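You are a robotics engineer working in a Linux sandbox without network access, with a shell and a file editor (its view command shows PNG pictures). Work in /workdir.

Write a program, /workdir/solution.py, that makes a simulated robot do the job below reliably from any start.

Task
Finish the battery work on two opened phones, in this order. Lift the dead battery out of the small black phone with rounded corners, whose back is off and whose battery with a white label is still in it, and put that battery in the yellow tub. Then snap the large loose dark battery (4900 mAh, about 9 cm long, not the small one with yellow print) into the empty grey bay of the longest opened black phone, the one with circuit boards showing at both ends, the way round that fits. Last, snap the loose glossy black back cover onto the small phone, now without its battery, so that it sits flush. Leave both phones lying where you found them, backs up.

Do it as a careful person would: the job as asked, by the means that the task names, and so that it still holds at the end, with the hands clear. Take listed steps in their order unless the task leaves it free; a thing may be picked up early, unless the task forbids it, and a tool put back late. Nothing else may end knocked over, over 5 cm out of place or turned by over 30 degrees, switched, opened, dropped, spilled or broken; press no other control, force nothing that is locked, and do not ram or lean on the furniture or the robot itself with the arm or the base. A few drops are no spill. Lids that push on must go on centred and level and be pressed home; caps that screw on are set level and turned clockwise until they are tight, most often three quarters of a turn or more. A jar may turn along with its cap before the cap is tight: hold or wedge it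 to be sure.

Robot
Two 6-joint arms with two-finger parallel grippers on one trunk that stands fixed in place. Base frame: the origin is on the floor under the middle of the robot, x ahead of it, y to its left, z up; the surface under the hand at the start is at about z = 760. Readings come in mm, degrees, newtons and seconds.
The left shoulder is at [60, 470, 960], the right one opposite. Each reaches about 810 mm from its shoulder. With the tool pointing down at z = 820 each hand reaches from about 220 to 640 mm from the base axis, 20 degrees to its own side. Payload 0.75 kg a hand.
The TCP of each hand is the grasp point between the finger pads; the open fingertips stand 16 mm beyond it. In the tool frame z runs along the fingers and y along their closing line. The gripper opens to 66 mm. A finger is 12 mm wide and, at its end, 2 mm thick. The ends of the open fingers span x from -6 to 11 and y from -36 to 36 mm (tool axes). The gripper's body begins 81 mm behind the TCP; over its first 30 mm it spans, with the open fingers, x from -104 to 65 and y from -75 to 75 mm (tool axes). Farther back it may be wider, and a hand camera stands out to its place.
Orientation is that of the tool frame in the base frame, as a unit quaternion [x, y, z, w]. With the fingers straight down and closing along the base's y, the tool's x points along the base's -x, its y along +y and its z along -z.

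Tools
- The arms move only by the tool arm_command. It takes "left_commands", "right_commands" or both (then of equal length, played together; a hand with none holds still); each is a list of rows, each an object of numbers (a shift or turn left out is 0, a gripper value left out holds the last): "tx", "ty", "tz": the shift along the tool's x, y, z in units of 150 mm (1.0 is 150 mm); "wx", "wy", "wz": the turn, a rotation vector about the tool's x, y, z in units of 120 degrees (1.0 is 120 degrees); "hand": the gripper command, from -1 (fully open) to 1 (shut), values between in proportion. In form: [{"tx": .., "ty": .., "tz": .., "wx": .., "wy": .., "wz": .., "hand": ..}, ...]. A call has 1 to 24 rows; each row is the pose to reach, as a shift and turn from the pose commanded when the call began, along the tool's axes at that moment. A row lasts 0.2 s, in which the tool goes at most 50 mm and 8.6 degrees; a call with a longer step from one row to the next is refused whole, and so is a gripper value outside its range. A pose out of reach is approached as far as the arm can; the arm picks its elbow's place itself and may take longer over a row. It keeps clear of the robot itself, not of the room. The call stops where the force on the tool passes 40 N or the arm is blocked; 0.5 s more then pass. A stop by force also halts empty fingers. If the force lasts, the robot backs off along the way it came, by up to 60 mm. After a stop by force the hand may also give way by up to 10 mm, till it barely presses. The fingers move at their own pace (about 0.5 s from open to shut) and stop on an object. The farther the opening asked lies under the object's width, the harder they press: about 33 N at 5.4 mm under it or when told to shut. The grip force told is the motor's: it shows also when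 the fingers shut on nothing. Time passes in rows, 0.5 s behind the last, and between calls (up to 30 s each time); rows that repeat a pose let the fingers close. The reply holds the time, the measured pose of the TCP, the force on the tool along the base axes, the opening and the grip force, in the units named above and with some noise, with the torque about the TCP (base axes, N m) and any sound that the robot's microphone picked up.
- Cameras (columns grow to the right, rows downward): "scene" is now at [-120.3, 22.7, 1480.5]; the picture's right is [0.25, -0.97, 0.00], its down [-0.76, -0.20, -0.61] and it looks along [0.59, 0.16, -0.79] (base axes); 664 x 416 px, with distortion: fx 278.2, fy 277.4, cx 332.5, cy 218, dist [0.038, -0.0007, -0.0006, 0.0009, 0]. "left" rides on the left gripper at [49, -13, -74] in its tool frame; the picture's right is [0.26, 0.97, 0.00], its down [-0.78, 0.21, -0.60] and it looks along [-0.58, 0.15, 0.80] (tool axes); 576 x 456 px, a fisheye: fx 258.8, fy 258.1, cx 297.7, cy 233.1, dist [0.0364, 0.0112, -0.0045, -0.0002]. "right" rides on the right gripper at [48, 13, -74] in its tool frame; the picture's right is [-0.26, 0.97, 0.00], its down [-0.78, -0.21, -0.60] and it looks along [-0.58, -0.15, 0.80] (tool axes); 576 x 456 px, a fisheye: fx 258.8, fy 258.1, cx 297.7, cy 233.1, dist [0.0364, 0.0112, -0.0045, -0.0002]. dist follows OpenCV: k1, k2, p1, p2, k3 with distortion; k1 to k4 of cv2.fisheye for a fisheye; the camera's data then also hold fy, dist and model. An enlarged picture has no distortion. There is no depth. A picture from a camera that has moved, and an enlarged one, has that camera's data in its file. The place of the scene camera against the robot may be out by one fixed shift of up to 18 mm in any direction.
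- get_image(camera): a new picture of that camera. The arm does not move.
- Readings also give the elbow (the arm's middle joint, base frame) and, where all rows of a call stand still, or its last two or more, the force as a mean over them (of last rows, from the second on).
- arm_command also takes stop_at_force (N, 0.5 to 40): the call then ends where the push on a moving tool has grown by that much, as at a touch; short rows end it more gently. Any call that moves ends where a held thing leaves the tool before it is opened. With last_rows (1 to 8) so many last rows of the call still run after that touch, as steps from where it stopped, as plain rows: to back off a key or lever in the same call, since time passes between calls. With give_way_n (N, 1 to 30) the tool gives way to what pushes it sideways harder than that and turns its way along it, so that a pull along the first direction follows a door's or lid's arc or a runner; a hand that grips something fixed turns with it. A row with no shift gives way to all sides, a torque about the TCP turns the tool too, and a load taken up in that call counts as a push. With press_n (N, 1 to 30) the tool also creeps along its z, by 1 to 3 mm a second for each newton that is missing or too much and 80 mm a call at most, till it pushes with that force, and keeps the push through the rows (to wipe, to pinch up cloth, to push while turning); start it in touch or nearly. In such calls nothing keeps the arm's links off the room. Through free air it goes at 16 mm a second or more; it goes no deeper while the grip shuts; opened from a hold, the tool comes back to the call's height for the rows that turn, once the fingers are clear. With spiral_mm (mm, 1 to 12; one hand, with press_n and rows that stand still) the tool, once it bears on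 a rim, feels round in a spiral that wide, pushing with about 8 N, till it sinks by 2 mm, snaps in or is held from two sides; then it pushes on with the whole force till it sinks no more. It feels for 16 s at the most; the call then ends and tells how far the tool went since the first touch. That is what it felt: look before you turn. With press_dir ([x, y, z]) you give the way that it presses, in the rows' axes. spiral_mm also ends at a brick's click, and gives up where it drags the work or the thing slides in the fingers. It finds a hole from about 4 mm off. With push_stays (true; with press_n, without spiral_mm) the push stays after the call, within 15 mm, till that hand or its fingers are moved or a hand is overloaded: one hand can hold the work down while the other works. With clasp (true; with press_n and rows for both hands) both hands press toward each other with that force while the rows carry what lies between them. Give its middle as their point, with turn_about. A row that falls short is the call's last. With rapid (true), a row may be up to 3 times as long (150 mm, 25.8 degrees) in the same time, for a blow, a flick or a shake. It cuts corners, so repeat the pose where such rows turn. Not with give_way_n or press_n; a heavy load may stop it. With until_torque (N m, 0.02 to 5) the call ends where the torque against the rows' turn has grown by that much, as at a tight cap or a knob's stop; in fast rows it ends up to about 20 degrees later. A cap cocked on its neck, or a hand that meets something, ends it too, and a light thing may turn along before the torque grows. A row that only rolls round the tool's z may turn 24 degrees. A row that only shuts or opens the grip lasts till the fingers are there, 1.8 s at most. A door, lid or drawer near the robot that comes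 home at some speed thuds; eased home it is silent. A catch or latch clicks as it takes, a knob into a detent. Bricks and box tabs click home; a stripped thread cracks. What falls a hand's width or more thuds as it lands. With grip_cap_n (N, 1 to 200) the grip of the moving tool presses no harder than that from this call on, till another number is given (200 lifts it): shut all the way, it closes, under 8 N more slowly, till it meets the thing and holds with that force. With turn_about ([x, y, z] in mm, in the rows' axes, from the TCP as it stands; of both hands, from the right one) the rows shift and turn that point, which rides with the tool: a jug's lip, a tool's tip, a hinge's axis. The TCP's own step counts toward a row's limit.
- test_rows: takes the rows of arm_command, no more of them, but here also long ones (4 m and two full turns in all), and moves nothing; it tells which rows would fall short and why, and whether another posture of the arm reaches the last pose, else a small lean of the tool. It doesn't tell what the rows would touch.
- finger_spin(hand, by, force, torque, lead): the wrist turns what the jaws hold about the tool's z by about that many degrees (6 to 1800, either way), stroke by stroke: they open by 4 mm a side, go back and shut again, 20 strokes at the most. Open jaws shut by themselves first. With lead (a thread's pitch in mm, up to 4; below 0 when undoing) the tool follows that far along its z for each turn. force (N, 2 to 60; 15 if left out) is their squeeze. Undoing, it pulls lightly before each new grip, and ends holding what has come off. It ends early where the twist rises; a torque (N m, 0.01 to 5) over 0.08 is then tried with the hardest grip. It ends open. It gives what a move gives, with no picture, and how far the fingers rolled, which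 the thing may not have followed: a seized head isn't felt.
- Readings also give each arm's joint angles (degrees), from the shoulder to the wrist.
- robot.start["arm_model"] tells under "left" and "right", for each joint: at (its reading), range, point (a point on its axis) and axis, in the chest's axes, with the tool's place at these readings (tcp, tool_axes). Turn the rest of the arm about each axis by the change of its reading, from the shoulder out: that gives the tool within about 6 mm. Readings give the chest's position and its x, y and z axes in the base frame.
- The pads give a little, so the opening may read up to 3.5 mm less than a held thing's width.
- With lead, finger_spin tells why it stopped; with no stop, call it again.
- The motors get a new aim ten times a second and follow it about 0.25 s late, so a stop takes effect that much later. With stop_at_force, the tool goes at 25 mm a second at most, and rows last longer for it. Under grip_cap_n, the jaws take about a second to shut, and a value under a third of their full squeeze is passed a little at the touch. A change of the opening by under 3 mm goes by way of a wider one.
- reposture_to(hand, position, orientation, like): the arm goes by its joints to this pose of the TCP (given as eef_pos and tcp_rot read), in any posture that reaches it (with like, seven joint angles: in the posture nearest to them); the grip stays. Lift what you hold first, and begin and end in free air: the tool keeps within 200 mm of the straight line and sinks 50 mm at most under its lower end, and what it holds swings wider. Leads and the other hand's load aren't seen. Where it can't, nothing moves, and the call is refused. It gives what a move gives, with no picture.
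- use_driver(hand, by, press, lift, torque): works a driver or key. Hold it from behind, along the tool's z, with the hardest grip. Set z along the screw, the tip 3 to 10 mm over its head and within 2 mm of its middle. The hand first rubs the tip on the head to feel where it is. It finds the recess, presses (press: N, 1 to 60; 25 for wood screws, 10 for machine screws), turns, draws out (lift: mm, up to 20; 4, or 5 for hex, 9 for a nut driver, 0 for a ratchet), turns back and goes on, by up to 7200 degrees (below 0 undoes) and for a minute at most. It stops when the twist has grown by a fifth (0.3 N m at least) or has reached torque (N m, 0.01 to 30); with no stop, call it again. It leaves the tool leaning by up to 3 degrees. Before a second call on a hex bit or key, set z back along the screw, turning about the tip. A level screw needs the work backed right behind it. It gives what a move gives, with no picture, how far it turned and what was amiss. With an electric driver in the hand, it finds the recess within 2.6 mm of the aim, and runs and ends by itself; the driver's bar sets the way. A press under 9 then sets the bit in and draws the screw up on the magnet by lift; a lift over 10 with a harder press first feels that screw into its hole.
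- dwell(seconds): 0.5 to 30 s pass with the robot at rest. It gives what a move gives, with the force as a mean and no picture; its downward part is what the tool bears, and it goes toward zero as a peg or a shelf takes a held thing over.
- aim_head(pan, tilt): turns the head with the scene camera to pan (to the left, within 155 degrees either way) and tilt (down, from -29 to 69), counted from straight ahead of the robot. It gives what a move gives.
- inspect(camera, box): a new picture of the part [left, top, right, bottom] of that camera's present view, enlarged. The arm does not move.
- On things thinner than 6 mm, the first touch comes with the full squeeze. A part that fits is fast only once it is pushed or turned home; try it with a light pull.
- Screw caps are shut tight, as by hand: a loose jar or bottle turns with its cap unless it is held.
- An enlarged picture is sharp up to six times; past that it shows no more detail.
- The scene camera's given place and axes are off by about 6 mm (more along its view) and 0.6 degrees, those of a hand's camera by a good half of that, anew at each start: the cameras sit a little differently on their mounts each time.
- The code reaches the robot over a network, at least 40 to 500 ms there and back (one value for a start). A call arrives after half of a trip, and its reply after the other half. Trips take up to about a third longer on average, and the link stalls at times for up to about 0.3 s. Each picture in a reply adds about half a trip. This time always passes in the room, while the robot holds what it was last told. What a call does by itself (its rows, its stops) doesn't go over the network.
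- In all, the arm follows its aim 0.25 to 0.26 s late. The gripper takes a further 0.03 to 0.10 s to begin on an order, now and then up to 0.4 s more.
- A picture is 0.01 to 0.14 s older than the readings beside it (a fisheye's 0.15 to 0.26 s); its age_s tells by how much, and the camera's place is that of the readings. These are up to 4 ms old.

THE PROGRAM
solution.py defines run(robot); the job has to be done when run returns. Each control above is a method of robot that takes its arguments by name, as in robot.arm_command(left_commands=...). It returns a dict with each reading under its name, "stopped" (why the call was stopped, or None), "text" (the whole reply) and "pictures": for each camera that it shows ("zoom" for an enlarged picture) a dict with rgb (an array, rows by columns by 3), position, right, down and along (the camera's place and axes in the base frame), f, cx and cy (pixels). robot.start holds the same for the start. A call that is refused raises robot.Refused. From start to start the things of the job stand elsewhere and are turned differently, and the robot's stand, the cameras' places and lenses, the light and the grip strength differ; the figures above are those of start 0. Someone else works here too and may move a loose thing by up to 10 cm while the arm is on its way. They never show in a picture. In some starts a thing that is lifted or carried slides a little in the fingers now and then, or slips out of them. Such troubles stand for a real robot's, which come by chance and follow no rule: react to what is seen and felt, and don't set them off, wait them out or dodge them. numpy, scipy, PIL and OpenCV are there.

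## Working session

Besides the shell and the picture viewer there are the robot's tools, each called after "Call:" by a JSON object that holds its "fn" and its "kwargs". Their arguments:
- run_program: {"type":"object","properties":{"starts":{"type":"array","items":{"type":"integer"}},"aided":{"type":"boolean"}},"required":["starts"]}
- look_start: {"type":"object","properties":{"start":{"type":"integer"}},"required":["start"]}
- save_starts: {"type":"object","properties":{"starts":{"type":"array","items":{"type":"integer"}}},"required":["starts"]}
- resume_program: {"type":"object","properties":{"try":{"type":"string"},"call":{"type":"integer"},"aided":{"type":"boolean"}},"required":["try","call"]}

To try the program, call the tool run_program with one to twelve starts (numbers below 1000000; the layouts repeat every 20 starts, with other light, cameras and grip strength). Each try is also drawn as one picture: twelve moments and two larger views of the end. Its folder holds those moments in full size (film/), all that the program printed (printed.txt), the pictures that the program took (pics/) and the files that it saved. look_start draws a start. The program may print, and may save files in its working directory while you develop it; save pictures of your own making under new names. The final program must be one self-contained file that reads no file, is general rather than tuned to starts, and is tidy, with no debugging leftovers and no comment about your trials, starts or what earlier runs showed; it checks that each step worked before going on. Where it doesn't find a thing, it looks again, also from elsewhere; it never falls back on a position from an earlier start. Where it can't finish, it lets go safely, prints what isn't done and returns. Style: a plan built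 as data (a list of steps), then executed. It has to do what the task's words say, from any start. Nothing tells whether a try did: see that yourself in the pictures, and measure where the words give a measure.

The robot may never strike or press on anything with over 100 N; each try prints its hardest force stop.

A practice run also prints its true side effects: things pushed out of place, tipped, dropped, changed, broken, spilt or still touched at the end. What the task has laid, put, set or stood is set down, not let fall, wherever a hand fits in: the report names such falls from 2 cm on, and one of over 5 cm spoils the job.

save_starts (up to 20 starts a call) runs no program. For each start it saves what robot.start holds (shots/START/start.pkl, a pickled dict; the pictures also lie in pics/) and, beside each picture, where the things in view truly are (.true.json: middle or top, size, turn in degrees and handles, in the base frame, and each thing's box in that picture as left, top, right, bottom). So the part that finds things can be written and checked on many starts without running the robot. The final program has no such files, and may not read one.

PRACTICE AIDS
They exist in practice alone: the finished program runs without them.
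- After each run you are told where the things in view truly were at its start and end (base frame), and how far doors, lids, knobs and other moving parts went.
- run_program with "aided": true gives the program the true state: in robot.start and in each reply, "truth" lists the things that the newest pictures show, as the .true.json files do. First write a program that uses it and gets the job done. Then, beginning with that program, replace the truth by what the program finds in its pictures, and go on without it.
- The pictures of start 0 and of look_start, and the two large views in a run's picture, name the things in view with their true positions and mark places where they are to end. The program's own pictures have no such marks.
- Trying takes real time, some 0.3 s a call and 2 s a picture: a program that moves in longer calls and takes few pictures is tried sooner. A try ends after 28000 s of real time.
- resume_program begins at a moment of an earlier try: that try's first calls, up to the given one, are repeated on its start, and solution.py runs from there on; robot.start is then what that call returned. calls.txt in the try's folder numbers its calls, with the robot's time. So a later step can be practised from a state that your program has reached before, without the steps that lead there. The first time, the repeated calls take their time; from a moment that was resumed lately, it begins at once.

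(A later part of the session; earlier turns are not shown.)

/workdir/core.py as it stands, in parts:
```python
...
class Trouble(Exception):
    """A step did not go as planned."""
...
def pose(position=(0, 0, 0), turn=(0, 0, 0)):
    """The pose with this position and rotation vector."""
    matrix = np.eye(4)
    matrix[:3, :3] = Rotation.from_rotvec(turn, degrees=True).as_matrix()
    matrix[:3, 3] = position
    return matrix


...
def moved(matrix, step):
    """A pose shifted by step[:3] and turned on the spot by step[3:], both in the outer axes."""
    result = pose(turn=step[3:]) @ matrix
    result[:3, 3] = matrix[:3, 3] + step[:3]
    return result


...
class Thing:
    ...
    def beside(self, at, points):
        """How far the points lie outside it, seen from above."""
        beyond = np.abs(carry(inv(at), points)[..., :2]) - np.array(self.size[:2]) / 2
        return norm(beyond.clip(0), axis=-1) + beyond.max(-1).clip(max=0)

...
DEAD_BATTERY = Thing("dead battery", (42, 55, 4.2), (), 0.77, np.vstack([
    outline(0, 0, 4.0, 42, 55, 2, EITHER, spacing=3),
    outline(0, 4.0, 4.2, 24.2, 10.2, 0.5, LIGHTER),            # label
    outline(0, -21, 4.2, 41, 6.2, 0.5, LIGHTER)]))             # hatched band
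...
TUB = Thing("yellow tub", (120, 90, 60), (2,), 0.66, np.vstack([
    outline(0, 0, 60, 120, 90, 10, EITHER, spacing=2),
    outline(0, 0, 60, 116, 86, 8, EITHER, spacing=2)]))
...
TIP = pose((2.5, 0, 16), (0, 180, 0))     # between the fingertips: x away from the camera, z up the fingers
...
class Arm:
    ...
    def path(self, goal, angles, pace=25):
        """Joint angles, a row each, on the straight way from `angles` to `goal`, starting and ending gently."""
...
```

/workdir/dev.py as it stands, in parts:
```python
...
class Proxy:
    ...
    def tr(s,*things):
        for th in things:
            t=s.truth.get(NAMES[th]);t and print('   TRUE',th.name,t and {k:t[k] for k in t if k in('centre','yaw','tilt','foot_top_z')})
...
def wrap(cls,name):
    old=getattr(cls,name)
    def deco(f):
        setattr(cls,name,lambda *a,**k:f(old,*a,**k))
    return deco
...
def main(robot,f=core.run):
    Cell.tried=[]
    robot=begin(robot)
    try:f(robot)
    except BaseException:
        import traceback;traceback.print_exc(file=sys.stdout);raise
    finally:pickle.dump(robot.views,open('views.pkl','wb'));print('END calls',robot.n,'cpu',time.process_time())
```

View /workdir/runs/051_start145/film.png

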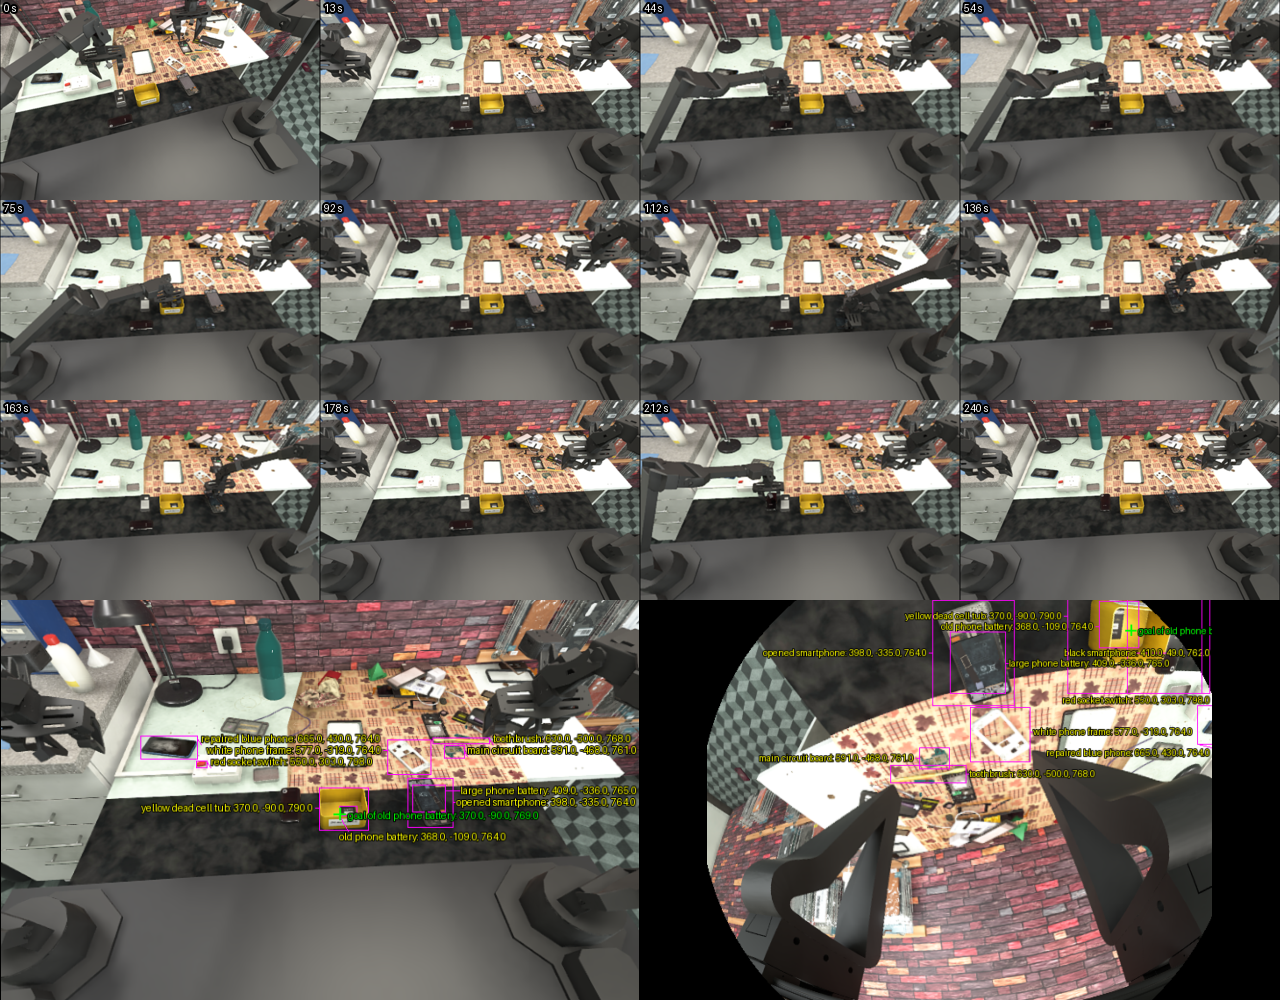

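```bash
cd /workdir && ls runs | sed 's/_start.*//' | uniq -c | tr '\n' ' '; for n in 034 035 036 037 038 039 040 041 042 043 045 047 049; do python rep.py $n 2>/dev/null; done | grep MOVED | sed 's/NF S upturned [^|]*| //g; s/| END.*//' | cut -c1-330
```

```text
      1 002       1 003       1 004       2 005       1 006       1 007       1 008       1 009       2 010       4 011       1 012       1 013       1 014       1 015       1 016       1 017       1 018       1 019       1 020       1 021       1 022       1 023       1 024       1 025       1 026       1 027       1 028       1 029       1 030       1 031       1 032       1 033       1 034       1 035       6 036       1 037       1 038       1 039       6 040       1 041       1 042       6 043       1 044       6 045       2 046      12 047       1 048      12 049      12 050      12 051 036_start1 DONE | grasp left [-0. -8.25 0. 0. 0. 90. ] | grasp left [ 6.3 -0. 0.83 -0. -10. 180. ] | 28'pop' | DONE | SLIP61 | MOVED S large [-6.5, 0.0, 3.9, -3.8] 0.98 | MOVED H large [105.9, -27.9, -1.3, -114.4] 0.61 | Trouble: the large battery has moved | MOVED S large [-105.7, 27.8, 0.9, 114.3] 0.97 | 117'snap' | DONE | 171
036_start2 DONE | 24'pop' | DONE | 73'snap' | DONE | 107'snap' | MOVED H small [108.2, 85.1, 0.0, 94.4] 0.62 | low H back 0.62 | DONE 
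036_start3 DONE | grasp left [ -0. 8.25 0. 0. 0. -90. ] | 26'pop' | DONE | SLIP61 | MOVED S large [-7.9, 5.9, 4.9, -0.1] 0.98 | NF H large 0.56/0.63 | Trouble: the large battery does not show where it was | low H large 0.64 | 122'snap' | DONE | 166'snap' | DONE 
036_start5 DONE | grasp right [ 0. 0. 2.5 30. 0. -90. ] | grasp right [ 0. 0. 1.67 0. 20. 0. ] | 29'pop' | NF H small 0.46/0.42 | Trouble: the small phone came up with its battery | grasp right [ 0. 0. 1.67 0. 20. 0. ] | grasp right [ 0. 0. 1.67 0. 20. 0. ] | 67'snap' | 68'pop' | 74'snap' | Trouble: the small phone came up with 
040_start11 DONE | 24'pop' | SLIP31 | MOVED S dead [89.0, -441.7, 19.2, 89.4] 0.68 | NF H dead 0.62/1.0 | Trouble: the dead battery does not show where it was | NF S dead 0.57/1.0 | NF... | MOVED H dead [107.6, 222.9, -19.2, -151.4] 0.61 | NF H dead 0.47/1.0 | Trouble: the dead battery does not show where it was | NF S dead 0.55
040_start8 DONE | 24'pop' | SLIP31 | NF S dead 0.59/1.0 | MOVED H dead [0.7, -14.1, 2.0, 3.9] 0.98 | DONE | SLIP63 | MOVED S long [-68.3, -8.5, -0.0, -0.8] 0.73 | low H long 0.66 | 102'snap' | DONE | 140'snap' | DONE 
043_start1 DONE | 24'pop' | DONE | SLIP62 | NF S large 0.47/0.79 | MOVED H large [-13.1, 9.9, 6.9, -1.0] 0.93 | 117'snap' | DONE | 160'snap' | DONE 
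043_start11 DONE | 27'pop' | SLIP34 | MOVED S dead [2.2, -5.1, 2.0, 3.6] 0.62 | DONE | 88'snap' | DONE | 125'snap' | DONE 
045_start19 DONE | 26'pop' | DONE | 80'snap' | DONE | SLIP108 | MOVED S back [-12.2, -1.5, -0.0, 6.0] 0.83 | 143'snap' | DONE 
047_start103 DONE | 26'pop' | SLIP30 | NF S dead 0.56/1.0 | grasp left [-12.6 0. 0. 0. 0. 180. ] | NF H dead 0.56/0.97 | Trouble: the dead battery does not show where it was | NF S dead 0.57/1.0 | NF... | Trouble: the dead battery is not to be seen | NF S dead 0.54/1.0 | NF... | Trouble: the dead battery is not to be seen | MOVE
047_start110 DONE | 28'pop' | SLIP36 | NF S dead 0.58/1.0 | DONE | SLIP71 | MOVED S large [-13.7, 5.0, -0.0, 2.5] 0.99 | 113'snap' | DONE | 153'snap' | DONE 
047_start114 DONE | 33'pop' | DONE | MOVED S small [-1.7, 6.0, 0.0, -1.1] 0.98 | 88'snap' | DONE | 126'snap' | DONE 
049_start117 DONE | 27'pop' | DONE | 80'snap' | DONE | SLIP106 | MOVED S back [-13.9, -2.8, -0.0, 6.4] 0.83 | grasp left [ -0. -18.3 0. 0. 0. 90. ] | low H back 0.63 | grasp left [ -0. -18.3 0. 0. 0. 90. ] | 143'snap' | DONE 
049_start119 DONE | 25'pop' | SLIP33 | NF S dead 0.59/1.0 | DONE | SLIP68 | MOVED S large [-16.1, 11.2, -0.0, -22.0] 1.0 | SLIP96 | MOVED S large [0.1, -11.4, 4.0, -0.5] 0.96 | 166'snap' | DONE | 205'snap' | DONE 
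049_start120 DONE | 24'pop' | DONE | SLIP55 | SLIP78 | MOVED S large [-20.1, 14.1, -0.0, -34.2] 1.0 | SLIP102 | grasp right [ -0. 13.2 0. 0. 0. -90. ] | SLIP129 | MOVED S large [1.1, -9.4, 3.0, -0.8] 0.99 | 170'snap' | DONE | 207'snap' | DONE 
049_start129 DONE | 29'pop' | MOVED H yellow [0.0, 11.8, 0.0, -0.0] 0.71 | DONE | 86'snap' | DONE | 138'snap' | DONE 
```

```bash
cd /workdir && cat > drop_test.py <<'E'
"""Practice only: lets the dead battery fall on its way, to try the recovery."""
import dev, core, numpy as np
from core import *
S=dict(on=False,left=4,cell=None,d=0)
rng=None
@dev.wrap(core,'lay_in_tub')
def _(old,cell,arm):
    S.update(on=S['left']>0,cell=cell,d=rng.uniform(20,75))
    try:return old(cell,arm)
    finally:S['on']=False
@dev.wrap(Arm,'call')
def _(old,s,rows):
    if S['on'] and s.load and 'tx' in rows[0]:
        tub=S['cell'].places[TUB]
        ps=[s.command@inv(TIP)@pose([r[k]*150 for k in('tx','ty','tz')],[r[k]*120 for k in('wx','wy','wz')])@TIP for r in rows]
        for i,p in enumerate(ps):
            q=moved(p,s.error)
            if TUB.beside(tub,q[:3,3])<S['d'] and q[2,3]>835:
                rows=[dict(r) for r in rows[:i+2]];rows[i]['hand']=-0.6
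                old(s,rows);s.command=ps[len(rows)-1];S['on']=False;S['left']-=1
                print('TESTDROP',round(S['d']));s.robot.get_image(camera='scene');s.robot.tr(DEAD_BATTERY)
                raise Trouble('test drop')
    return old(s,rows)
_plan=core.make_plan
core.make_plan=lambda:_plan()[:2]
def run(robot):
    global rng
    rng=np.random.default_rng(int(abs(sum(robot.start['left_eef_pos']))*10))
    dev.main(robot)
E
cat > solution.py <<'E'
import sys; sys.path.insert(0,'/workdir')
from drop_test import run
E
```

```text
(no output)
```

Call:
{"fn": "run_program", "kwargs": {"starts": [160,161,162,163,165,169,174,178], "aided": true}}

```text
start 160: the program ran to its end; ended at 459 s after 239 calls; force stops 0; side effects: none; picture: runs/052_start160/film.png
truly, at the start (base frame, mm): black smartphone middle [460.0, 150.0, 762.0], turned -90.0 degrees; old phone battery middle [448.0, 150.0, 766.0], turned -90.0 degrees; yellow dead cell tub middle [420.0, 10.0, 790.0], turned -90.0 degrees; opened smartphone middle [461.0, -190.0, 764.0], turned -157.0 degrees; black back cover middle [320.0, 170.0, 763.0], turned 0.0 degrees; large phone battery middle [310.0, -150.0, 762.0], turned 0.0 degrees; steel screw tray middle [575.0, 220.0, 766.0], turned -86.0 degrees; white phone frame middle [627.0, -219.0, 764.0], turned -63.0 degrees; red socket switch middle [600.0, 403.0, 798.0], turned to -12.0 degrees (shut -12.0, open 12.0); white tablet middle [689.0, -24.0, 773.0], turned -95.0 degrees
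truly, at the end (base frame, mm): black smartphone middle [458.0, 149.0, 762.0], turned -91.0 degrees; old phone battery middle [404.0, 1.0, 764.0], turned -1.0 degrees; yellow dead cell tub middle [420.0, 7.0, 790.0], turned -90.0 degrees; opened smartphone middle [461.0, -190.0, 764.0], turned -157.0 degrees; black back cover middle [320.0, 170.0, 763.0], turned 0.0 degrees; red socket switch middle [600.0, 403.0, 798.0], turned to -12.0 degrees (shut -12.0, open 12.0); large phone battery middle [310.0, -150.0, 762.0], turned 0.0 degrees; steel screw tray middle [575.0, 220.0, 766.0], turned -86.0 degrees; main circuit board middle [641.0, -368.0, 761.0], turned -91.0 degrees
truly, parts that move: red socket switch turns from -12 (shut) to 12 (open) degrees: -12 at the start, -12 to -12 on the way, -12 at the end

start 161: the program ran to its end; ended at 271 s after 156 calls; force stops 0; side effects: none; picture: runs/052_start161/film.png
truly, at the start (base frame, mm): black smartphone middle [410.0, 100.0, 762.0], turned -90.0 degrees; old phone battery middle [398.0, 100.0, 766.0], turned -90.0 degrees; yellow dead cell tub middle [370.0, -40.0, 790.0], turned -90.0 degrees; opened smartphone middle [387.0, -238.0, 764.0], turned 114.0 degrees; black back cover middle [270.0, 120.0, 763.0], turned 0.0 degrees; steel screw tray middle [525.0, 170.0, 766.0], turned -86.0 degrees; large phone battery middle [260.0, -200.0, 762.0], turned 0.0 degrees; red socket switch middle [550.0, 353.0, 798.0], turned to -12.0 degrees (shut -12.0, open 12.0)
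truly, at the end (base frame, mm): black smartphone middle [413.0, 94.0, 762.0], turned -89.0 degrees; old phone battery middle [355.0, -50.0, 764.0], turned 0.0 degrees; yellow dead cell tub middle [370.0, -40.0, 790.0], turned -90.0 degrees; opened smartphone middle [387.0, -238.0, 764.0], turned 114.0 degrees; red socket switch middle [550.0, 353.0, 798.0], turned to -12.0 degrees (shut -12.0, open 12.0); large phone battery middle [260.0, -200.0, 762.0], turned 0.0 degrees; main circuit board middle [591.0, -418.0, 761.0], turned -91.0 degrees; white phone frame middle [577.0, -269.0, 764.0], turned -63.0 degrees; black back cover middle [270.0, 120.0, 763.0], turned 0.0 degrees; toothbrush middle [630.0, -450.0, 768.0], turned 86.0 degrees; steel screw tray middle [525.0, 170.0, 766.0], turned -86.0 degrees; charging port board middle [659.0, -467.0, 761.0], turned -112.0 degrees
truly, parts that move: red socket switch turns from -12 (shut) to 12 (open) degrees: -12 at the start, -12 to -12 on the way, -12 at the end

start 162: the program ran to its end; ended at 336 s after 174 calls; force stops 0; side effects: none; picture: runs/052_start162/film.png
truly, at the start (base frame, mm): black smartphone middle [410.0, 150.0, 762.0], turned -90.0 degrees; old phone battery middle [398.0, 150.0, 766.0], turned -90.0 degrees; yellow dead cell tub middle [370.0, 10.0, 790.0], turned -90.0 degrees; opened smartphone middle [378.0, -164.0, 764.0], turned 36.0 degrees; large phone battery middle [260.0, -150.0, 762.0], turned 0.0 degrees; black back cover middle [270.0, 170.0, 763.0], turned 0.0 degrees; white phone frame middle [577.0, -219.0, 764.0], turned -63.0 degrees; steel screw tray middle [525.0, 220.0, 766.0], turned -86.0 degrees; white tablet middle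 [639.0, -24.0, 773.0], turned -95.0 degrees; black tablet middle [652.0, -34.0, 764.0], turned -93.0 degrees; red socket switch middle [550.0, 403.0, 798.0], turned to -12.0 degrees (shut -12.0, open 12.0); main circuit board middle [591.0, -368.0, 761.0], turned -91.0 degrees
truly, at the end (base frame, mm): black smartphone middle [411.0, 147.0, 762.0], turned -90.0 degrees; old phone battery middle [360.0, 38.0, 764.0], turned -75.0 degrees; yellow dead cell tub middle [369.0, 13.0, 790.0], turned -90.0 degrees; opened smartphone middle [378.0, -164.0, 764.0], turned 36.0 degrees; red socket switch middle [550.0, 403.0, 798.0], turned to -12.0 degrees (shut -12.0, open 12.0); black back cover middle [270.0, 170.0, 763.0], turned 0.0 degrees; large phone battery middle [260.0, -150.0, 762.0], turned 0.0 degrees; steel screw tray middle [525.0, 220.0, 766.0], turned -86.0 degrees; main circuit board middle [591.0, -368.0, 761.0], turned -91.0 degrees; toothbrush middle [630.0, -400.0, 768.0], turned 86.0 degrees; white phone frame middle [577.0, -219.0, 764.0], turned -63.0 degrees; small charging plug middle [627.0, -534.0, 763.0], turned 123.0 degrees; charging port board middle [659.0, -417.0, 761.0], turned -112.0 degrees
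truly, parts that move: red socket switch turns from -12 (shut) to 12 (open) degrees: -12 at the start, -12 to -12 on the way, -12 at the end; side power key slides from 0 (shut) to 0 (open) mm: -0 at the start, -0 to -0 on the way, -0 at the end

start 163: the program ran to its end; ended at 349 s after 189 calls; force stops 0; side effects: none; picture: runs/052_start163/film.png
truly, at the start (base frame, mm): black smartphone middle [460.0, 150.0, 762.0], turned -90.0 degrees; old phone battery middle [448.0, 150.0, 766.0], turned -90.0 degrees; yellow dead cell tub middle [420.0, 10.0, 790.0], turned -90.0 degrees; opened smartphone middle [408.0, -192.0, 764.0], turned 168.0 degrees; large phone battery middle [310.0, -150.0, 762.0], turned 0.0 degrees; black back cover middle [320.0, 170.0, 763.0], turned 0.0 degrees; white phone frame middle [627.0, -220.0, 764.0], turned -63.0 degrees; main circuit board middle [640.0, -369.0, 761.0], turned -91.0 degrees; white tablet middle [689.0, -25.0, 773.0], turned -95.0 degrees; steel screw tray middle [575.0, 220.0, 766.0], turned -86.0 degrees; black tablet middle [702.0, -35.0, 764.0], turned -93.0 degrees; toothbrush middle [680.0, -400.0, 768.0], turned 86.0 degrees
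truly, at the end (base frame, mm): black smartphone middle [462.0, 141.0, 762.0], turned -89.0 degrees; old phone battery middle [419.0, 2.0, 764.0], turned -90.0 degrees; yellow dead cell tub middle [420.0, 10.0, 790.0], turned -90.0 degrees; opened smartphone middle [408.0, -192.0, 764.0], turned 168.0 degrees; black back cover middle [320.0, 170.0, 763.0], turned 0.0 degrees; large phone battery middle [310.0, -150.0, 762.0], turned 0.0 degrees; red socket switch middle [600.0, 403.0, 798.0], turned to -12.0 degrees (shut -12.0, open 12.0); steel screw tray middle [575.0, 220.0, 766.0], turned -86.0 degrees; main circuit board middle [640.0, -369.0, 761.0], turned -91.0 degrees
truly, parts that move: red socket switch turns from -12 (shut) to 12 (open) degrees: -12 at the start, -12 to -12 on the way, -12 at the end

start 165: the program ran to its end; ended at 522 s after 288 calls; force stops 0; side effects: none; picture: runs/052_start165/film.png
truly, at the start (base frame, mm): black smartphone middle [410.0, 50.0, 762.0], turned -90.0 degrees; old phone battery middle [398.0, 50.0, 766.0], turned -90.0 degrees; yellow dead cell tub middle [370.0, -90.0, 790.0], turned -90.0 degrees; opened smartphone middle [398.0, -337.0, 764.0], turned 95.0 degrees; black back cover middle [270.0, 70.0, 763.0], turned 0.0 degrees; steel screw tray middle [525.0, 120.0, 766.0], turned -86.0 degrees; white phone frame middle [577.0, -320.0, 764.0], turned -63.0 degrees; main circuit board middle [590.0, -469.0, 761.0], turned -91.0 degrees; red socket switch middle [550.0, 303.0, 798.0], turned to -12.0 degrees (shut -12.0, open 12.0); toothbrush middle [630.0, -500.0, 768.0], turned 86.0 degrees; large phone battery middle [260.0, -250.0, 762.0], turned 0.0 degrees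; charging port board middle [659.0, -517.0, 761.0], turned -112.0 degrees; phone chassis middle [712.0, -440.0, 763.0], turned -91.0 degrees; silver screwdriver middle [646.0, -594.0, 765.0], turned -63.0 degrees; white tablet middle [639.0, -125.0, 773.0], turned -95.0 degrees
truly, at the end (base frame, mm): black smartphone middle [412.0, 48.0, 762.0], turned -93.0 degrees; old phone battery middle [371.0, -90.0, 764.0], turned -90.0 degrees; yellow dead cell tub middle [369.0, -92.0, 790.0], turned -90.0 degrees; opened smartphone middle [398.0, -337.0, 764.0], turned 95.0 degrees; large phone battery middle [260.0, -250.0, 762.0], turned 0.0 degrees; red socket switch middle [550.0, 303.0, 798.0], turned to -12.0 degrees (shut -12.0, open 12.0); white phone frame middle [577.0, -320.0, 764.0], turned -63.0 degrees; main circuit board middle [590.0, -469.0, 761.0], turned -91.0 degrees; black back cover middle [270.0, 70.0, 763.0], turned 0.0 degrees; toothbrush middle [630.0, -500.0, 768.0], turned 86.0 degrees; steel screw tray middle [525.0, 120.0, 766.0], turned -86.0 degrees
truly, parts that move: red socket switch turns from -12 (shut) to 12 (open) degrees: -12 at the start, -12 to -12 on the way, -12 at the end

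start 169: the program ran to its end; ended at 294 s after 170 calls; force stops 0; side effects: none; picture: runs/052_start169/film.png
truly, at the start (base frame, mm): black smartphone middle [460.0, 100.0, 762.0], turned -90.0 degrees; old phone battery middle [448.0, 100.0, 766.0], turned -90.0 degrees; yellow dead cell tub middle [420.0, -40.0, 790.0], turned -90.0 degrees; opened smartphone middle [430.0, -311.0, 764.0], turned -163.0 degrees; large phone battery middle [310.0, -200.0, 762.0], turned 0.0 degrees; black back cover middle [320.0, 120.0, 763.0], turned 0.0 degrees; white phone frame middle [627.0, -270.0, 764.0], turned -63.0 degrees; steel screw tray middle [575.0, 170.0, 766.0], turned -86.0 degrees; white tablet middle [689.0, -75.0, 773.0], turned -95.0 degrees
truly, at the end (base frame, mm): black smartphone middle [460.0, 98.0, 762.0], turned -91.0 degrees; old phone battery middle [407.0, -132.0, 764.0], turned 91.0 degrees; yellow dead cell tub middle [413.0, -130.0, 790.0], turned -89.0 degrees; opened smartphone middle [430.0, -311.0, 764.0], turned -163.0 degrees; large phone battery middle [310.0, -200.0, 762.0], turned 0.0 degrees; red socket switch middle [600.0, 353.0, 798.0], turned to -12.0 degrees (shut -12.0, open 12.0); black back cover middle [320.0, 120.0, 763.0], turned 0.0 degrees; main circuit board middle [640.0, -419.0, 761.0], turned -91.0 degrees; white phone frame middle [627.0, -270.0, 764.0], turned -63.0 degrees; steel screw tray middle [575.0, 170.0, 766.0], turned -86.0 degrees
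truly, parts that move: red socket switch turns from -12 (shut) to 12 (open) degrees: -12 at the start, -12 to -12 on the way, -12 at the end

start 174: the program ran to its end; ended at 352 s after 187 calls; force stops 0; side effects: none; picture: runs/052_start174/film.png
truly, at the start (base frame, mm): black smartphone middle [460.0, 100.0, 762.0], turned -90.0 degrees; old phone battery middle [448.0, 100.0, 766.0], turned -90.0 degrees; yellow dead cell tub middle [420.0, -40.0, 790.0], turned -90.0 degrees; opened smartphone middle [445.0, -202.0, 764.0], turned 107.0 degrees; black back cover middle [320.0, 120.0, 763.0], turned 0.0 degrees; large phone battery middle [310.0, -200.0, 762.0], turned 0.0 degrees; steel screw tray middle [575.0, 170.0, 766.0], turned -86.0 degrees; red socket switch middle [600.0, 353.0, 798.0], turned to -12.0 degrees (shut -12.0, open 12.0); white tablet middle [689.0, -75.0, 773.0], turned -95.0 degrees
truly, at the end (base frame, mm): black smartphone middle [461.0, 95.0, 762.0], turned -90.0 degrees; old phone battery middle [526.0, -55.0, 764.0], turned -88.0 degrees; yellow dead cell tub middle [516.0, -34.0, 790.0], turned -90.0 degrees; opened smartphone middle [445.0, -202.0, 764.0], turned 107.0 degrees; large phone battery middle [310.0, -200.0, 762.0], turned 0.0 degrees; red socket switch middle [600.0, 353.0, 798.0], turned to -12.0 degrees (shut -12.0, open 12.0); black back cover middle [320.0, 120.0, 763.0], turned 0.0 degrees; main circuit board middle [640.0, -419.0, 761.0], turned -91.0 degrees; white phone frame middle [627.0, -270.0, 764.0], turned -63.0 degrees
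truly, parts that move: red socket switch turns from -12 (shut) to 12 (open) degrees: -12 at the start, -12 to -12 on the way, -12 at the end; tweezer leg turns from 0 (shut) to 3 (open) degrees: -0 at the start, -0 to -0 on the way, -0 at the end

start 178: the program ran to its end; ended at 281 s after 159 calls; force stops 0; side effects: none; picture: runs/052_start178/film.png
truly, at the start (base frame, mm): black smartphone middle [410.0, 150.0, 762.0], turned -90.0 degrees; old phone battery middle [398.0, 150.0, 766.0], turned -90.0 degrees; yellow dead cell tub middle [370.0, 10.0, 790.0], turned -90.0 degrees; opened smartphone middle [406.0, -186.0, 764.0], turned -155.0 degrees; large phone battery middle [260.0, -150.0, 762.0], turned 0.0 degrees; black back cover middle [270.0, 170.0, 763.0], turned 0.0 degrees; white phone frame middle [577.0, -219.0, 764.0], turned -63.0 degrees; steel screw tray middle [525.0, 220.0, 766.0], turned -86.0 degrees; white tablet middle [639.0, -24.0, 773.0], turned -95.0 degrees; black tablet middle [652.0, -34.0, 764.0], turned -93.0 degrees; red socket switch middle [550.0, 403.0, 798.0], turned to -12.0 degrees (shut -12.0, open 12.0)
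truly, at the end (base frame, mm): black smartphone middle [412.0, 150.0, 762.0], turned -90.0 degrees; old phone battery middle [369.0, 4.0, 764.0], turned 1.0 degrees; yellow dead cell tub middle [368.0, 4.0, 790.0], turned -90.0 degrees; opened smartphone middle [406.0, -186.0, 764.0], turned -155.0 degrees; red socket switch middle [550.0, 403.0, 798.0], turned to -12.0 degrees (shut -12.0, open 12.0); black back cover middle [270.0, 170.0, 763.0], turned 0.0 degrees; large phone battery middle [260.0, -150.0, 762.0], turned 0.0 degrees; steel screw tray middle [525.0, 220.0, 766.0], turned -86.0 degrees; main circuit board middle [591.0, -368.0, 761.0], turned -91.0 degrees; toothbrush middle [630.0, -400.0, 768.0], turned 86.0 degrees; white phone frame middle [577.0, -219.0, 764.0], turned -63.0 degrees; small charging plug middle [627.0, -534.0, 763.0], turned 123.0 degrees; charging port board middle [659.0, -417.0, 761.0], turned -112.0 degrees
truly, parts that move: red socket switch turns from -12 (shut) to 12 (open) degrees: -12 at the start, -12 to -12 on the way, -12 at the end; side power key slides from 0 (shut) to 0 (open) mm: -0 at the start, -0 to -0 on the way, -0 at the end
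```

```bash
cd /workdir && python rep.py 052 | sed 's/NF S \(upturned\|dead\) [^|]*| //g; s/| END.*//; s/grasp [^|]*| //g' | cut -c1-600; for s in 169 174; do echo == $s; grep -E "TRUE yellow|TESTDROP|Trouble|locate . yellow|set_down" runs/052_start$s/out.txt | cut -c1-130 | uniq | tail -22; done
```

```text
052_start160 DONE | 25'pop' | Trouble: test drop | Trouble: test drop | set_down | MOVED S small [-5.8, 0.9, -0.0, -0.1] 0.98 | Trouble: test drop | Trouble: test drop | NF H upturned 0.43/1.0 | Trouble: the upturned battery does not show where it was | NF... | low H upturned 0.6 | NF H upturned 0.51/0.67 | Trouble: the upturned battery does not show where it was | NF... | Trouble: the upturned battery does not show where it was | NF... | MOVED H upturned [120.0, -49.4, -0.0, 89.9] 1.0 | DONE 
052_start161 DONE | 26'pop' | Trouble: test drop | Trouble: test drop | Trouble: test drop | Trouble: test drop | DONE 
052_start162 DONE | 26'pop' | Trouble: test drop | Trouble: test drop | Trouble: test drop | Trouble: test drop | set_down | SLIP158 | DONE 
052_start163 DONE | 27'pop' | Trouble: test drop | Trouble: test drop | MOVED S small [0.9, -5.2, 0.0, 1.5] 0.96 | Trouble: test drop | Trouble: test drop | SLIP148 | DONE 
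052_start165 DONE | 27'pop' | 31'thud' | Trouble: test drop | Trouble: test drop | Trouble: test drop | Trouble: test drop | set_down | Trouble: the right hand cannot turn to [497. -81. 768.] | set_down | Trouble: the right hand cannot turn to [496. -82. 767.] | set_down | Trouble: the right hand cannot turn to [501. -79. 767.] | set_down | NF... | DONE 
052_start169 DONE | 27'pop' | Trouble: test drop | MOVED S yellow [-6.9, -88.3, 0.0, 0.9] 0.86 | MOVED H dead [-2.0, -0.1, 0.0, 4.8] 0.86 | Trouble: test drop | set_down | Trouble: test drop | Trouble: test drop | DONE 
052_start174 DONE | 33'pop' | Trouble: test drop | MOVED S yellow [96.1, 6.6, -0.0, -0.3] 0.83 | Trouble: test drop | Trouble: test drop | MOVED H dead [-2.0, 0.1, 0.0, 5.4] 0.88 | Trouble: test drop | set_down | DONE 
052_start178 DONE | 24'pop' | Trouble: test drop | Trouble: test drop | Trouble: test drop | Trouble: test drop | MOVED H dead [3.3, 0.7, -7.3, 0.4] 0.92 | DONE 
== 169
TESTDROP 48
   TRUE yellow tub {'centre': [413.0, -128.0, 790.0], 'yaw': -89.0, 'tilt': 0, 'foot_top_z': [760.0, 820.0]}
Trouble: test drop
>> set_down call 64
     locate S yellow tub ok [ 397.3 -133.9  760.    -0.    -0.    90.9] d [-0.   0.1  0.   0.1] scores [0.86] seen 1.00 cpu 0.1
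     locate H yellow tub ok [ 397.3 -133.9  760.     0.     0.    90.9] d [-0.  -0.1 -0.  -0.1] scores [0.81] seen 0.79 cpu 0.1
   TRUE yellow tub {'centre': [413.0, -128.0, 790.0], 'yaw': -89.0, 'tilt': 0, 'foot_top_z': [760.0, 820.0]}
TESTDROP 45
   TRUE yellow tub {'centre': [413.0, -128.0, 790.0], 'yaw': -89.0, 'tilt': 0, 'foot_top_z': [760.0, 820.0]}
Trouble: test drop
     locate S yellow tub ok [ 397.3 -133.9  760.    -0.    -0.    90.9] d [0.  0.1 0.  0.1] scores [0.86] seen 1.00 cpu 0.1
     locate H yellow tub ok [ 397.4 -133.9  760.    -0.     0.    90.9] d [ 0.  -0.  -0.  -0.1] scores [0.85] seen 0.77 cpu 0.1
   TRUE yellow tub {'centre': [413.0, -128.0, 790.0], 'yaw': -89.0, 'tilt': 0, 'foot_top_z': [760.0, 820.0]}
TESTDROP 58
   TRUE yellow tub {'centre': [413.0, -128.0, 790.0], 'yaw': -89.0, 'tilt': 0, 'foot_top_z': [760.0, 820.0]}
Trouble: test drop
     locate S yellow tub ok [ 397.3 -133.9  760.    -0.    -0.    90.9] d [-0.  0.  0.  0.] scores [0.87] seen 1.00 cpu 0.1
     locate H yellow tub ok [ 397.5 -133.9  760.    -0.     0.    90.9] d [ 0.1 -0.   0.  -0.1] scores [0.76] seen 0.78 cpu 0.1
   TRUE yellow tub {'centre': [413.0, -128.0, 790.0], 'yaw': -89.0, 'tilt': 0, 'foot_top_z': [760.0, 820.0]}
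     locate H yellow tub ok [ 397.  -134.1  760.     0.     0.    90.8] d [-0.4 -0.2 -0.  -0.1] scores [0.87] seen 0.73 cpu 0.1
     locate H yellow tub ok [ 397.4 -135.5  760.    -0.    -0.    90.8] d [ 0.4 -1.4  0.   0. ] scores [0.9] seen 0.80 cpu 0.1
   TRUE yellow tub {'centre': [413.0, -130.0, 790.0], 'yaw': -89.0, 'tilt': 0, 'foot_top_z': [760.0, 820.0]}
== 174
   TRUE yellow tub {'centre': [516.0, -33.0, 790.0], 'yaw': -90.0, 'tilt': 0, 'foot_top_z': [760.0, 820.0]}
Trouble: test drop
     locate S yellow tub ok [516.3 -41.5 760.   -0.    0.   89.6] d [-0.1  0.3  0.   0.1] scores [0.82] seen 1.00 cpu 0.1
     locate H yellow tub ok [516.6 -41.6 760.   -0.    0.   89.5] d [ 0.2 -0.1 -0.  -0.1] scores [0.9] seen 0.81 cpu 0.1
   TRUE yellow tub {'centre': [516.0, -33.0, 790.0], 'yaw': -90.0, 'tilt': 0, 'foot_top_z': [760.0, 820.0]}
TESTDROP 52
   TRUE yellow tub {'centre': [516.0, -33.0, 790.0], 'yaw': -90.0, 'tilt': 0, 'foot_top_z': [760.0, 820.0]}
Trouble: test drop
     locate S yellow tub ok [516.3 -41.6 760.   -0.    0.   89.6] d [-0.2 -0.   0.   0.1] scores [0.83] seen 1.00 cpu 0.1
     locate H yellow tub ok [516.6 -41.8 760.   -0.    0.   89.6] d [ 0.2 -0.2 -0.  -0.1] scores [0.9] seen 0.81 cpu 0.1
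     locate H yellow tub ok [516.3 -41.9 760.    0.    0.   89.6] d [-0.2 -0.1  0.   0. ] scores [0.87] seen 0.38 cpu 0.1
   TRUE yellow tub {'centre': [516.0, -35.0, 790.0], 'yaw': -90.0, 'tilt': 0, 'foot_top_z': [760.0, 820.0]}
TESTDROP 24
   TRUE yellow tub {'centre': [516.0, -35.0, 790.0], 'yaw': -90.0, 'tilt': 0, 'foot_top_z': [760.0, 820.0]}
Trouble: test drop
>> set_down call 140
     locate S yellow tub ok [516.5 -43.  760.   -0.    0.   90.2] d [ 0.2 -1.1 -0.   0.6] scores [0.85] seen 1.00 cpu 0.1
     locate H yellow tub ok [516.7 -43.  760.   -0.    0.   90.2] d [ 0.2 -0.  -0.  -0. ] scores [0.91] seen 0.80 cpu 0.1
   TRUE yellow tub {'centre': [516.0, -35.0, 790.0], 'yaw': -90.0, 'tilt': 0, 'foot_top_z': [760.0, 820.0]}
     locate H yellow tub ok [516.9 -43.6 760.   -0.   -0.   90.3] d [ 0.2 -0.6  0.   0.1] scores [0.9] seen 0.42 cpu 0.1
     locate H yellow tub ok [516.1 -42.2 760.    0.    0.   89.5] d [-0.9  1.4 -0.  -0.7] scores [0.81] seen 0.63 cpu 0.1
   TRUE yellow tub {'centre': [516.0, -34.0, 790.0], 'yaw': -90.0, 'tilt': 0, 'foot_top_z': [760.0, 820.0]}
```

```bash
cd /workdir && awk '/TESTDROP/{n++} n>=4' runs/052_start160/out.txt | grep -E "TRUE dead|Trouble|locate . (upt|dead)|>> put" | grep -v "NOT FOUND.*seen 0\.[0-2]" | cut -c1-150 | head -50; ls runs/052_start160/ov | grep pan; for s in 169 174; do awk '/TESTDROP/{n++} n==1' runs/052_start$s/out.txt | head -8 | cut -c1-140; done
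```

```text
   TRUE dead battery {'centre': [441.0, 90.0, 762.0], 'yaw': 90.0, 'tilt': 180, 'foot_top_z': [760.0, 764.0]}
   TRUE dead battery {'centre': [441.0, 90.0, 762.0], 'yaw': 90.0, 'tilt': 180, 'foot_top_z': [760.0, 764.0]}
Trouble: test drop
>> put_in_tub call 137
     locate S dead battery NOT FOUND [ 517.5 -447.9  760.     0.    -0.    -0.4] d  scores [0.6, 0.6] seen 1.00 cpu 2.1
     locate S upturned battery ok [439.1  44.5 762.    0.    0.   -0.1] d  scores [0.34, 0.7] seen 1.00 cpu 1.9
     locate H upturned battery NOT FOUND [376.7 171.2 760.    0.    0.  178.1] d [-62.3 126.8  -2.  178.2] scores [0.42, 0.43] seen 1.00 cpu 0.5
   TRUE dead battery {'centre': [441.0, 90.0, 762.0], 'yaw': 90.0, 'tilt': 180, 'foot_top_z': [760.0, 764.0]}
Trouble: the upturned battery does not show where it was
>> put_in_tub call 153
     locate S dead battery NOT FOUND [ 636.5 -411.3  760.     0.     0.   179.3] d  scores [0.58, 0.58] seen 1.00 cpu 2.5
     locate S upturned battery NOT FOUND [437.5  44.5 762.    0.   -0.    1. ] d  scores [0.43] seen 1.00 cpu 2.3
     locate H dead battery NOT FOUND [595.9  88.8 760.    0.   -0.    0. ] d  scores [0.59, 0.59] seen 1.00 cpu 0.8
     locate H upturned battery NOT FOUND [621.  -48.5 760.   -0.   -0.   85.3] d  scores [0.46] seen 1.00 cpu 0.6
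     locate H dead battery NOT FOUND [445.   94.3 760.   -0.   -0.  179.4] d  scores [0.34, 0.51] seen 1.00 cpu 0.9
     locate H upturned battery ok [319.9 190.5 760.   -0.   -0.   -0.7] d  scores [0.44, 0.68] seen 1.00 cpu 0.7
     locate H upturned battery ok [319.3 191.7 760.    0.   -0.   -0.3] d [-0.7  1.2 -0.   0.4] scores [0.6, 0.53, 0.53] seen 1.00 cpu 0.5
     locate H upturned battery NOT FOUND [263.8 176.5 760.   -0.   -0.   -0.3] d [-55.5 -15.2   0.    0. ] scores [0.51, 0.51, 0.43] seen 0.67 cpu 0.5
   TRUE dead battery {'centre': [441.0, 90.0, 762.0], 'yaw': 90.0, 'tilt': 180, 'foot_top_z': [760.0, 764.0]}
Trouble: the upturned battery does not show where it was
>> put_in_tub call 177
     locate S dead battery NOT FOUND [ 544.7 -393.7  760.    -0.     0.    -1.3] d  scores [0.58, 0.58] seen 1.00 cpu 1.9
     locate S upturned battery NOT FOUND [438.2  44.5 762.   -0.   -0.    1.7] d  scores [0.35, 0.45] seen 1.00 cpu 1.7
     locate H dead battery NOT FOUND [602.2  88.8 760.    0.    0.    1. ] d  scores [0.57, 0.57] seen 1.00 cpu 0.9
     locate H upturned battery NOT FOUND [621.  -48.5 760.   -0.   -0.   85.5] d  scores [0.44] seen 1.00 cpu 0.8
     locate H dead battery NOT FOUND [ 433.    94.1  760.    -0.     0.  -179.3] d  scores [0.34, 0.48] seen 1.00 cpu 1.0
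     locate H upturned battery ok [319.9 190.6 760.   -0.   -0.   -0.6] d  scores [0.69] seen 1.00 cpu 0.8
     locate H upturned battery NOT FOUND [319.3 189.  760.    0.   -0.   -0.5] d [-0.6 -1.6 -0.   0.1] scores [0.56, 0.54, 0.54] seen 1.00 cpu 0.6
   TRUE dead battery {'centre': [441.0, 90.0, 762.0], 'yaw': 90.0, 'tilt': 180, 'foot_top_z': [760.0, 764.0]}
Trouble: the upturned battery does not show where it was
>> put_in_tub call 198
     locate S dead battery NOT FOUND [ 517.5 -447.9  760.     0.     0.    -0.3] d  scores [0.6, 0.6] seen 1.00 cpu 2.5
     locate S upturned battery NOT FOUND [438.1  44.5 762.   -0.   -0.    1.8] d  scores [0.35, 0.47] seen 1.00 cpu 2.4
     locate H dead battery NOT FOUND [602.6  88.8 760.    0.    0.   -0. ] d  scores [0.61, 0.61] seen 1.00 cpu 0.8
     locate H upturned battery NOT FOUND [620.8 -48.6 760.   -0.    0.   85. ] d  scores [0.42] seen 0.91 cpu 0.6
     locate H dead battery NOT FOUND [ 433.2   94.3  760.    -0.    -0.  -178.5] d  scores [0.37, 0.5] seen 1.00 cpu 1.0
     locate H upturned battery ok [319.7 146.5 760.   -0.   -0.    0.2] d  scores [0.68] seen 1.00 cpu 0.7
     locate H upturned battery ok [439.7  97.2 760.   -0.    0.   90.1] d [120.  -49.4  -0.   89.9] scores [0.53, 1.0] seen 0.44 cpu 0.3
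     locate H upturned battery ok [439.7  97.  760.   -0.   -0.   90. ] d [ 0.  -0.2 -0.  -0.1] scores [0.98] seen 0.48 cpu 0.0
     locate H upturned battery ok [439.6  97.1 760.   -0.   -0.   89.9] d [-0.2  0.1 -0.  -0.1] scores [1.0] seen 0.42 cpu 0.0
   TRUE dead battery {'centre': [404.0, 1.0, 764.0], 'yaw': -1.0, 'tilt': 180, 'foot_top_z': [762.0, 766.0]}
014_pan.jpg
039_pan.jpg
083_pan.jpg
114_pan.jpg
144_pan.jpg
160_pan.jpg
184_pan.jpg
205_pan.jpg
TESTDROP 24
   TRUE dead battery {'centre': [440.0, 52.0, 764.0], 'yaw': -88.0, 'tilt': 6, 'foot_top_z': [760.0, 769.0]}
   TRUE dead battery {'centre': [440.0, 52.0, 764.0], 'yaw': -88.0, 'tilt': 6, 'foot_top_z': [760.0, 769.0]}
   TRUE yellow tub {'centre': [413.0, -126.0, 790.0], 'yaw': -89.0, 'tilt': 0, 'foot_top_z': [760.0, 820.0]}
Trouble: test drop
  33 grip left 0 0.0
  34 t64.0 move left [ 330.  390. 1040.    0.  -21.    0.] miss [ 0.7  2.3  8.6 -1.  -1.5  0.1] F [0.4, 1.1, 3.2] w 0.0 
>> put_in_tub call 34
TESTDROP 45
   TRUE dead battery {'centre': [446.0, 86.0, 766.0], 'yaw': -87.0, 'tilt': 0, 'foot_top_z': [764.0, 768.0]}
   TRUE dead battery {'centre': [446.0, 86.0, 766.0], 'yaw': -87.0, 'tilt': 0, 'foot_top_z': [764.0, 768.0]}
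   TRUE yellow tub {'centre': [477.0, -36.0, 790.0], 'yaw': -91.0, 'tilt': 0, 'foot_top_z': [760.0, 820.0]}
Trouble: test drop
  39 grip left 0 0.0
  40 t70.6 move left [ 330.  390. 1040.    0.  -21.    0.] miss [-0.4  1.7  7.5 -1.  -1.3 -0. ] F [0.1, 0.5, 2.6] w 0.0 
>> put_in_tub call 40
```

```bash
cd /workdir && ls runs/052_start160/ov | tail -32 | tr '\n' ' '; python - <<'E'
import cv2,numpy as np,glob
d='runs/052_start160/ov/'
a=cv2.imread(d+'144_pan.jpg');print(a.shape)
fs=sorted(glob.glob(d+'*_upturned.jpg'));print(fs)
E
```

```text
128_small.jpg 144_pan.jpg 147_yellow.jpg 152_upturned.jpg 152_yellow.jpg 160_pan.jpg 163_yellow.jpg 167_dead.jpg 167_upturned.jpg 169_dead.jpg 169_upturned.jpg 173_upturned.jpg 175_upturned.jpg 184_pan.jpg 187_yellow.jpg 191_dead.jpg 191_upturned.jpg 193_dead.jpg 193_upturned.jpg 197_upturned.jpg 205_pan.jpg 208_yellow.jpg 212_dead.jpg 212_upturned.jpg 214_dead.jpg 214_upturned.jpg 218_upturned.jpg 221_upturned.jpg 225_upturned.jpg 230_hold.jpg 231_yellow.jpg 237_yellow.jpg (761, 1766, 3)
['runs/052_start160/ov/152_upturned.jpg', 'runs/052_start160/ov/167_upturned.jpg', 'runs/052_start160/ov/169_upturned.jpg', 'runs/052_start160/ov/173_upturned.jpg', 'runs/052_start160/ov/175_upturned.jpg', 'runs/052_start160/ov/191_upturned.jpg', 'runs/052_start160/ov/193_upturned.jpg', 'runs/052_start160/ov/197_upturned.jpg', 'runs/052_start160/ov/212_upturned.jpg', 'runs/052_start160/ov/214_upturned.jpg', 'runs/052_start160/ov/218_upturned.jpg', 'runs/052_start160/ov/221_upturned.jpg', 'runs/052_start160/ov/225_upturned.jpg']
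```

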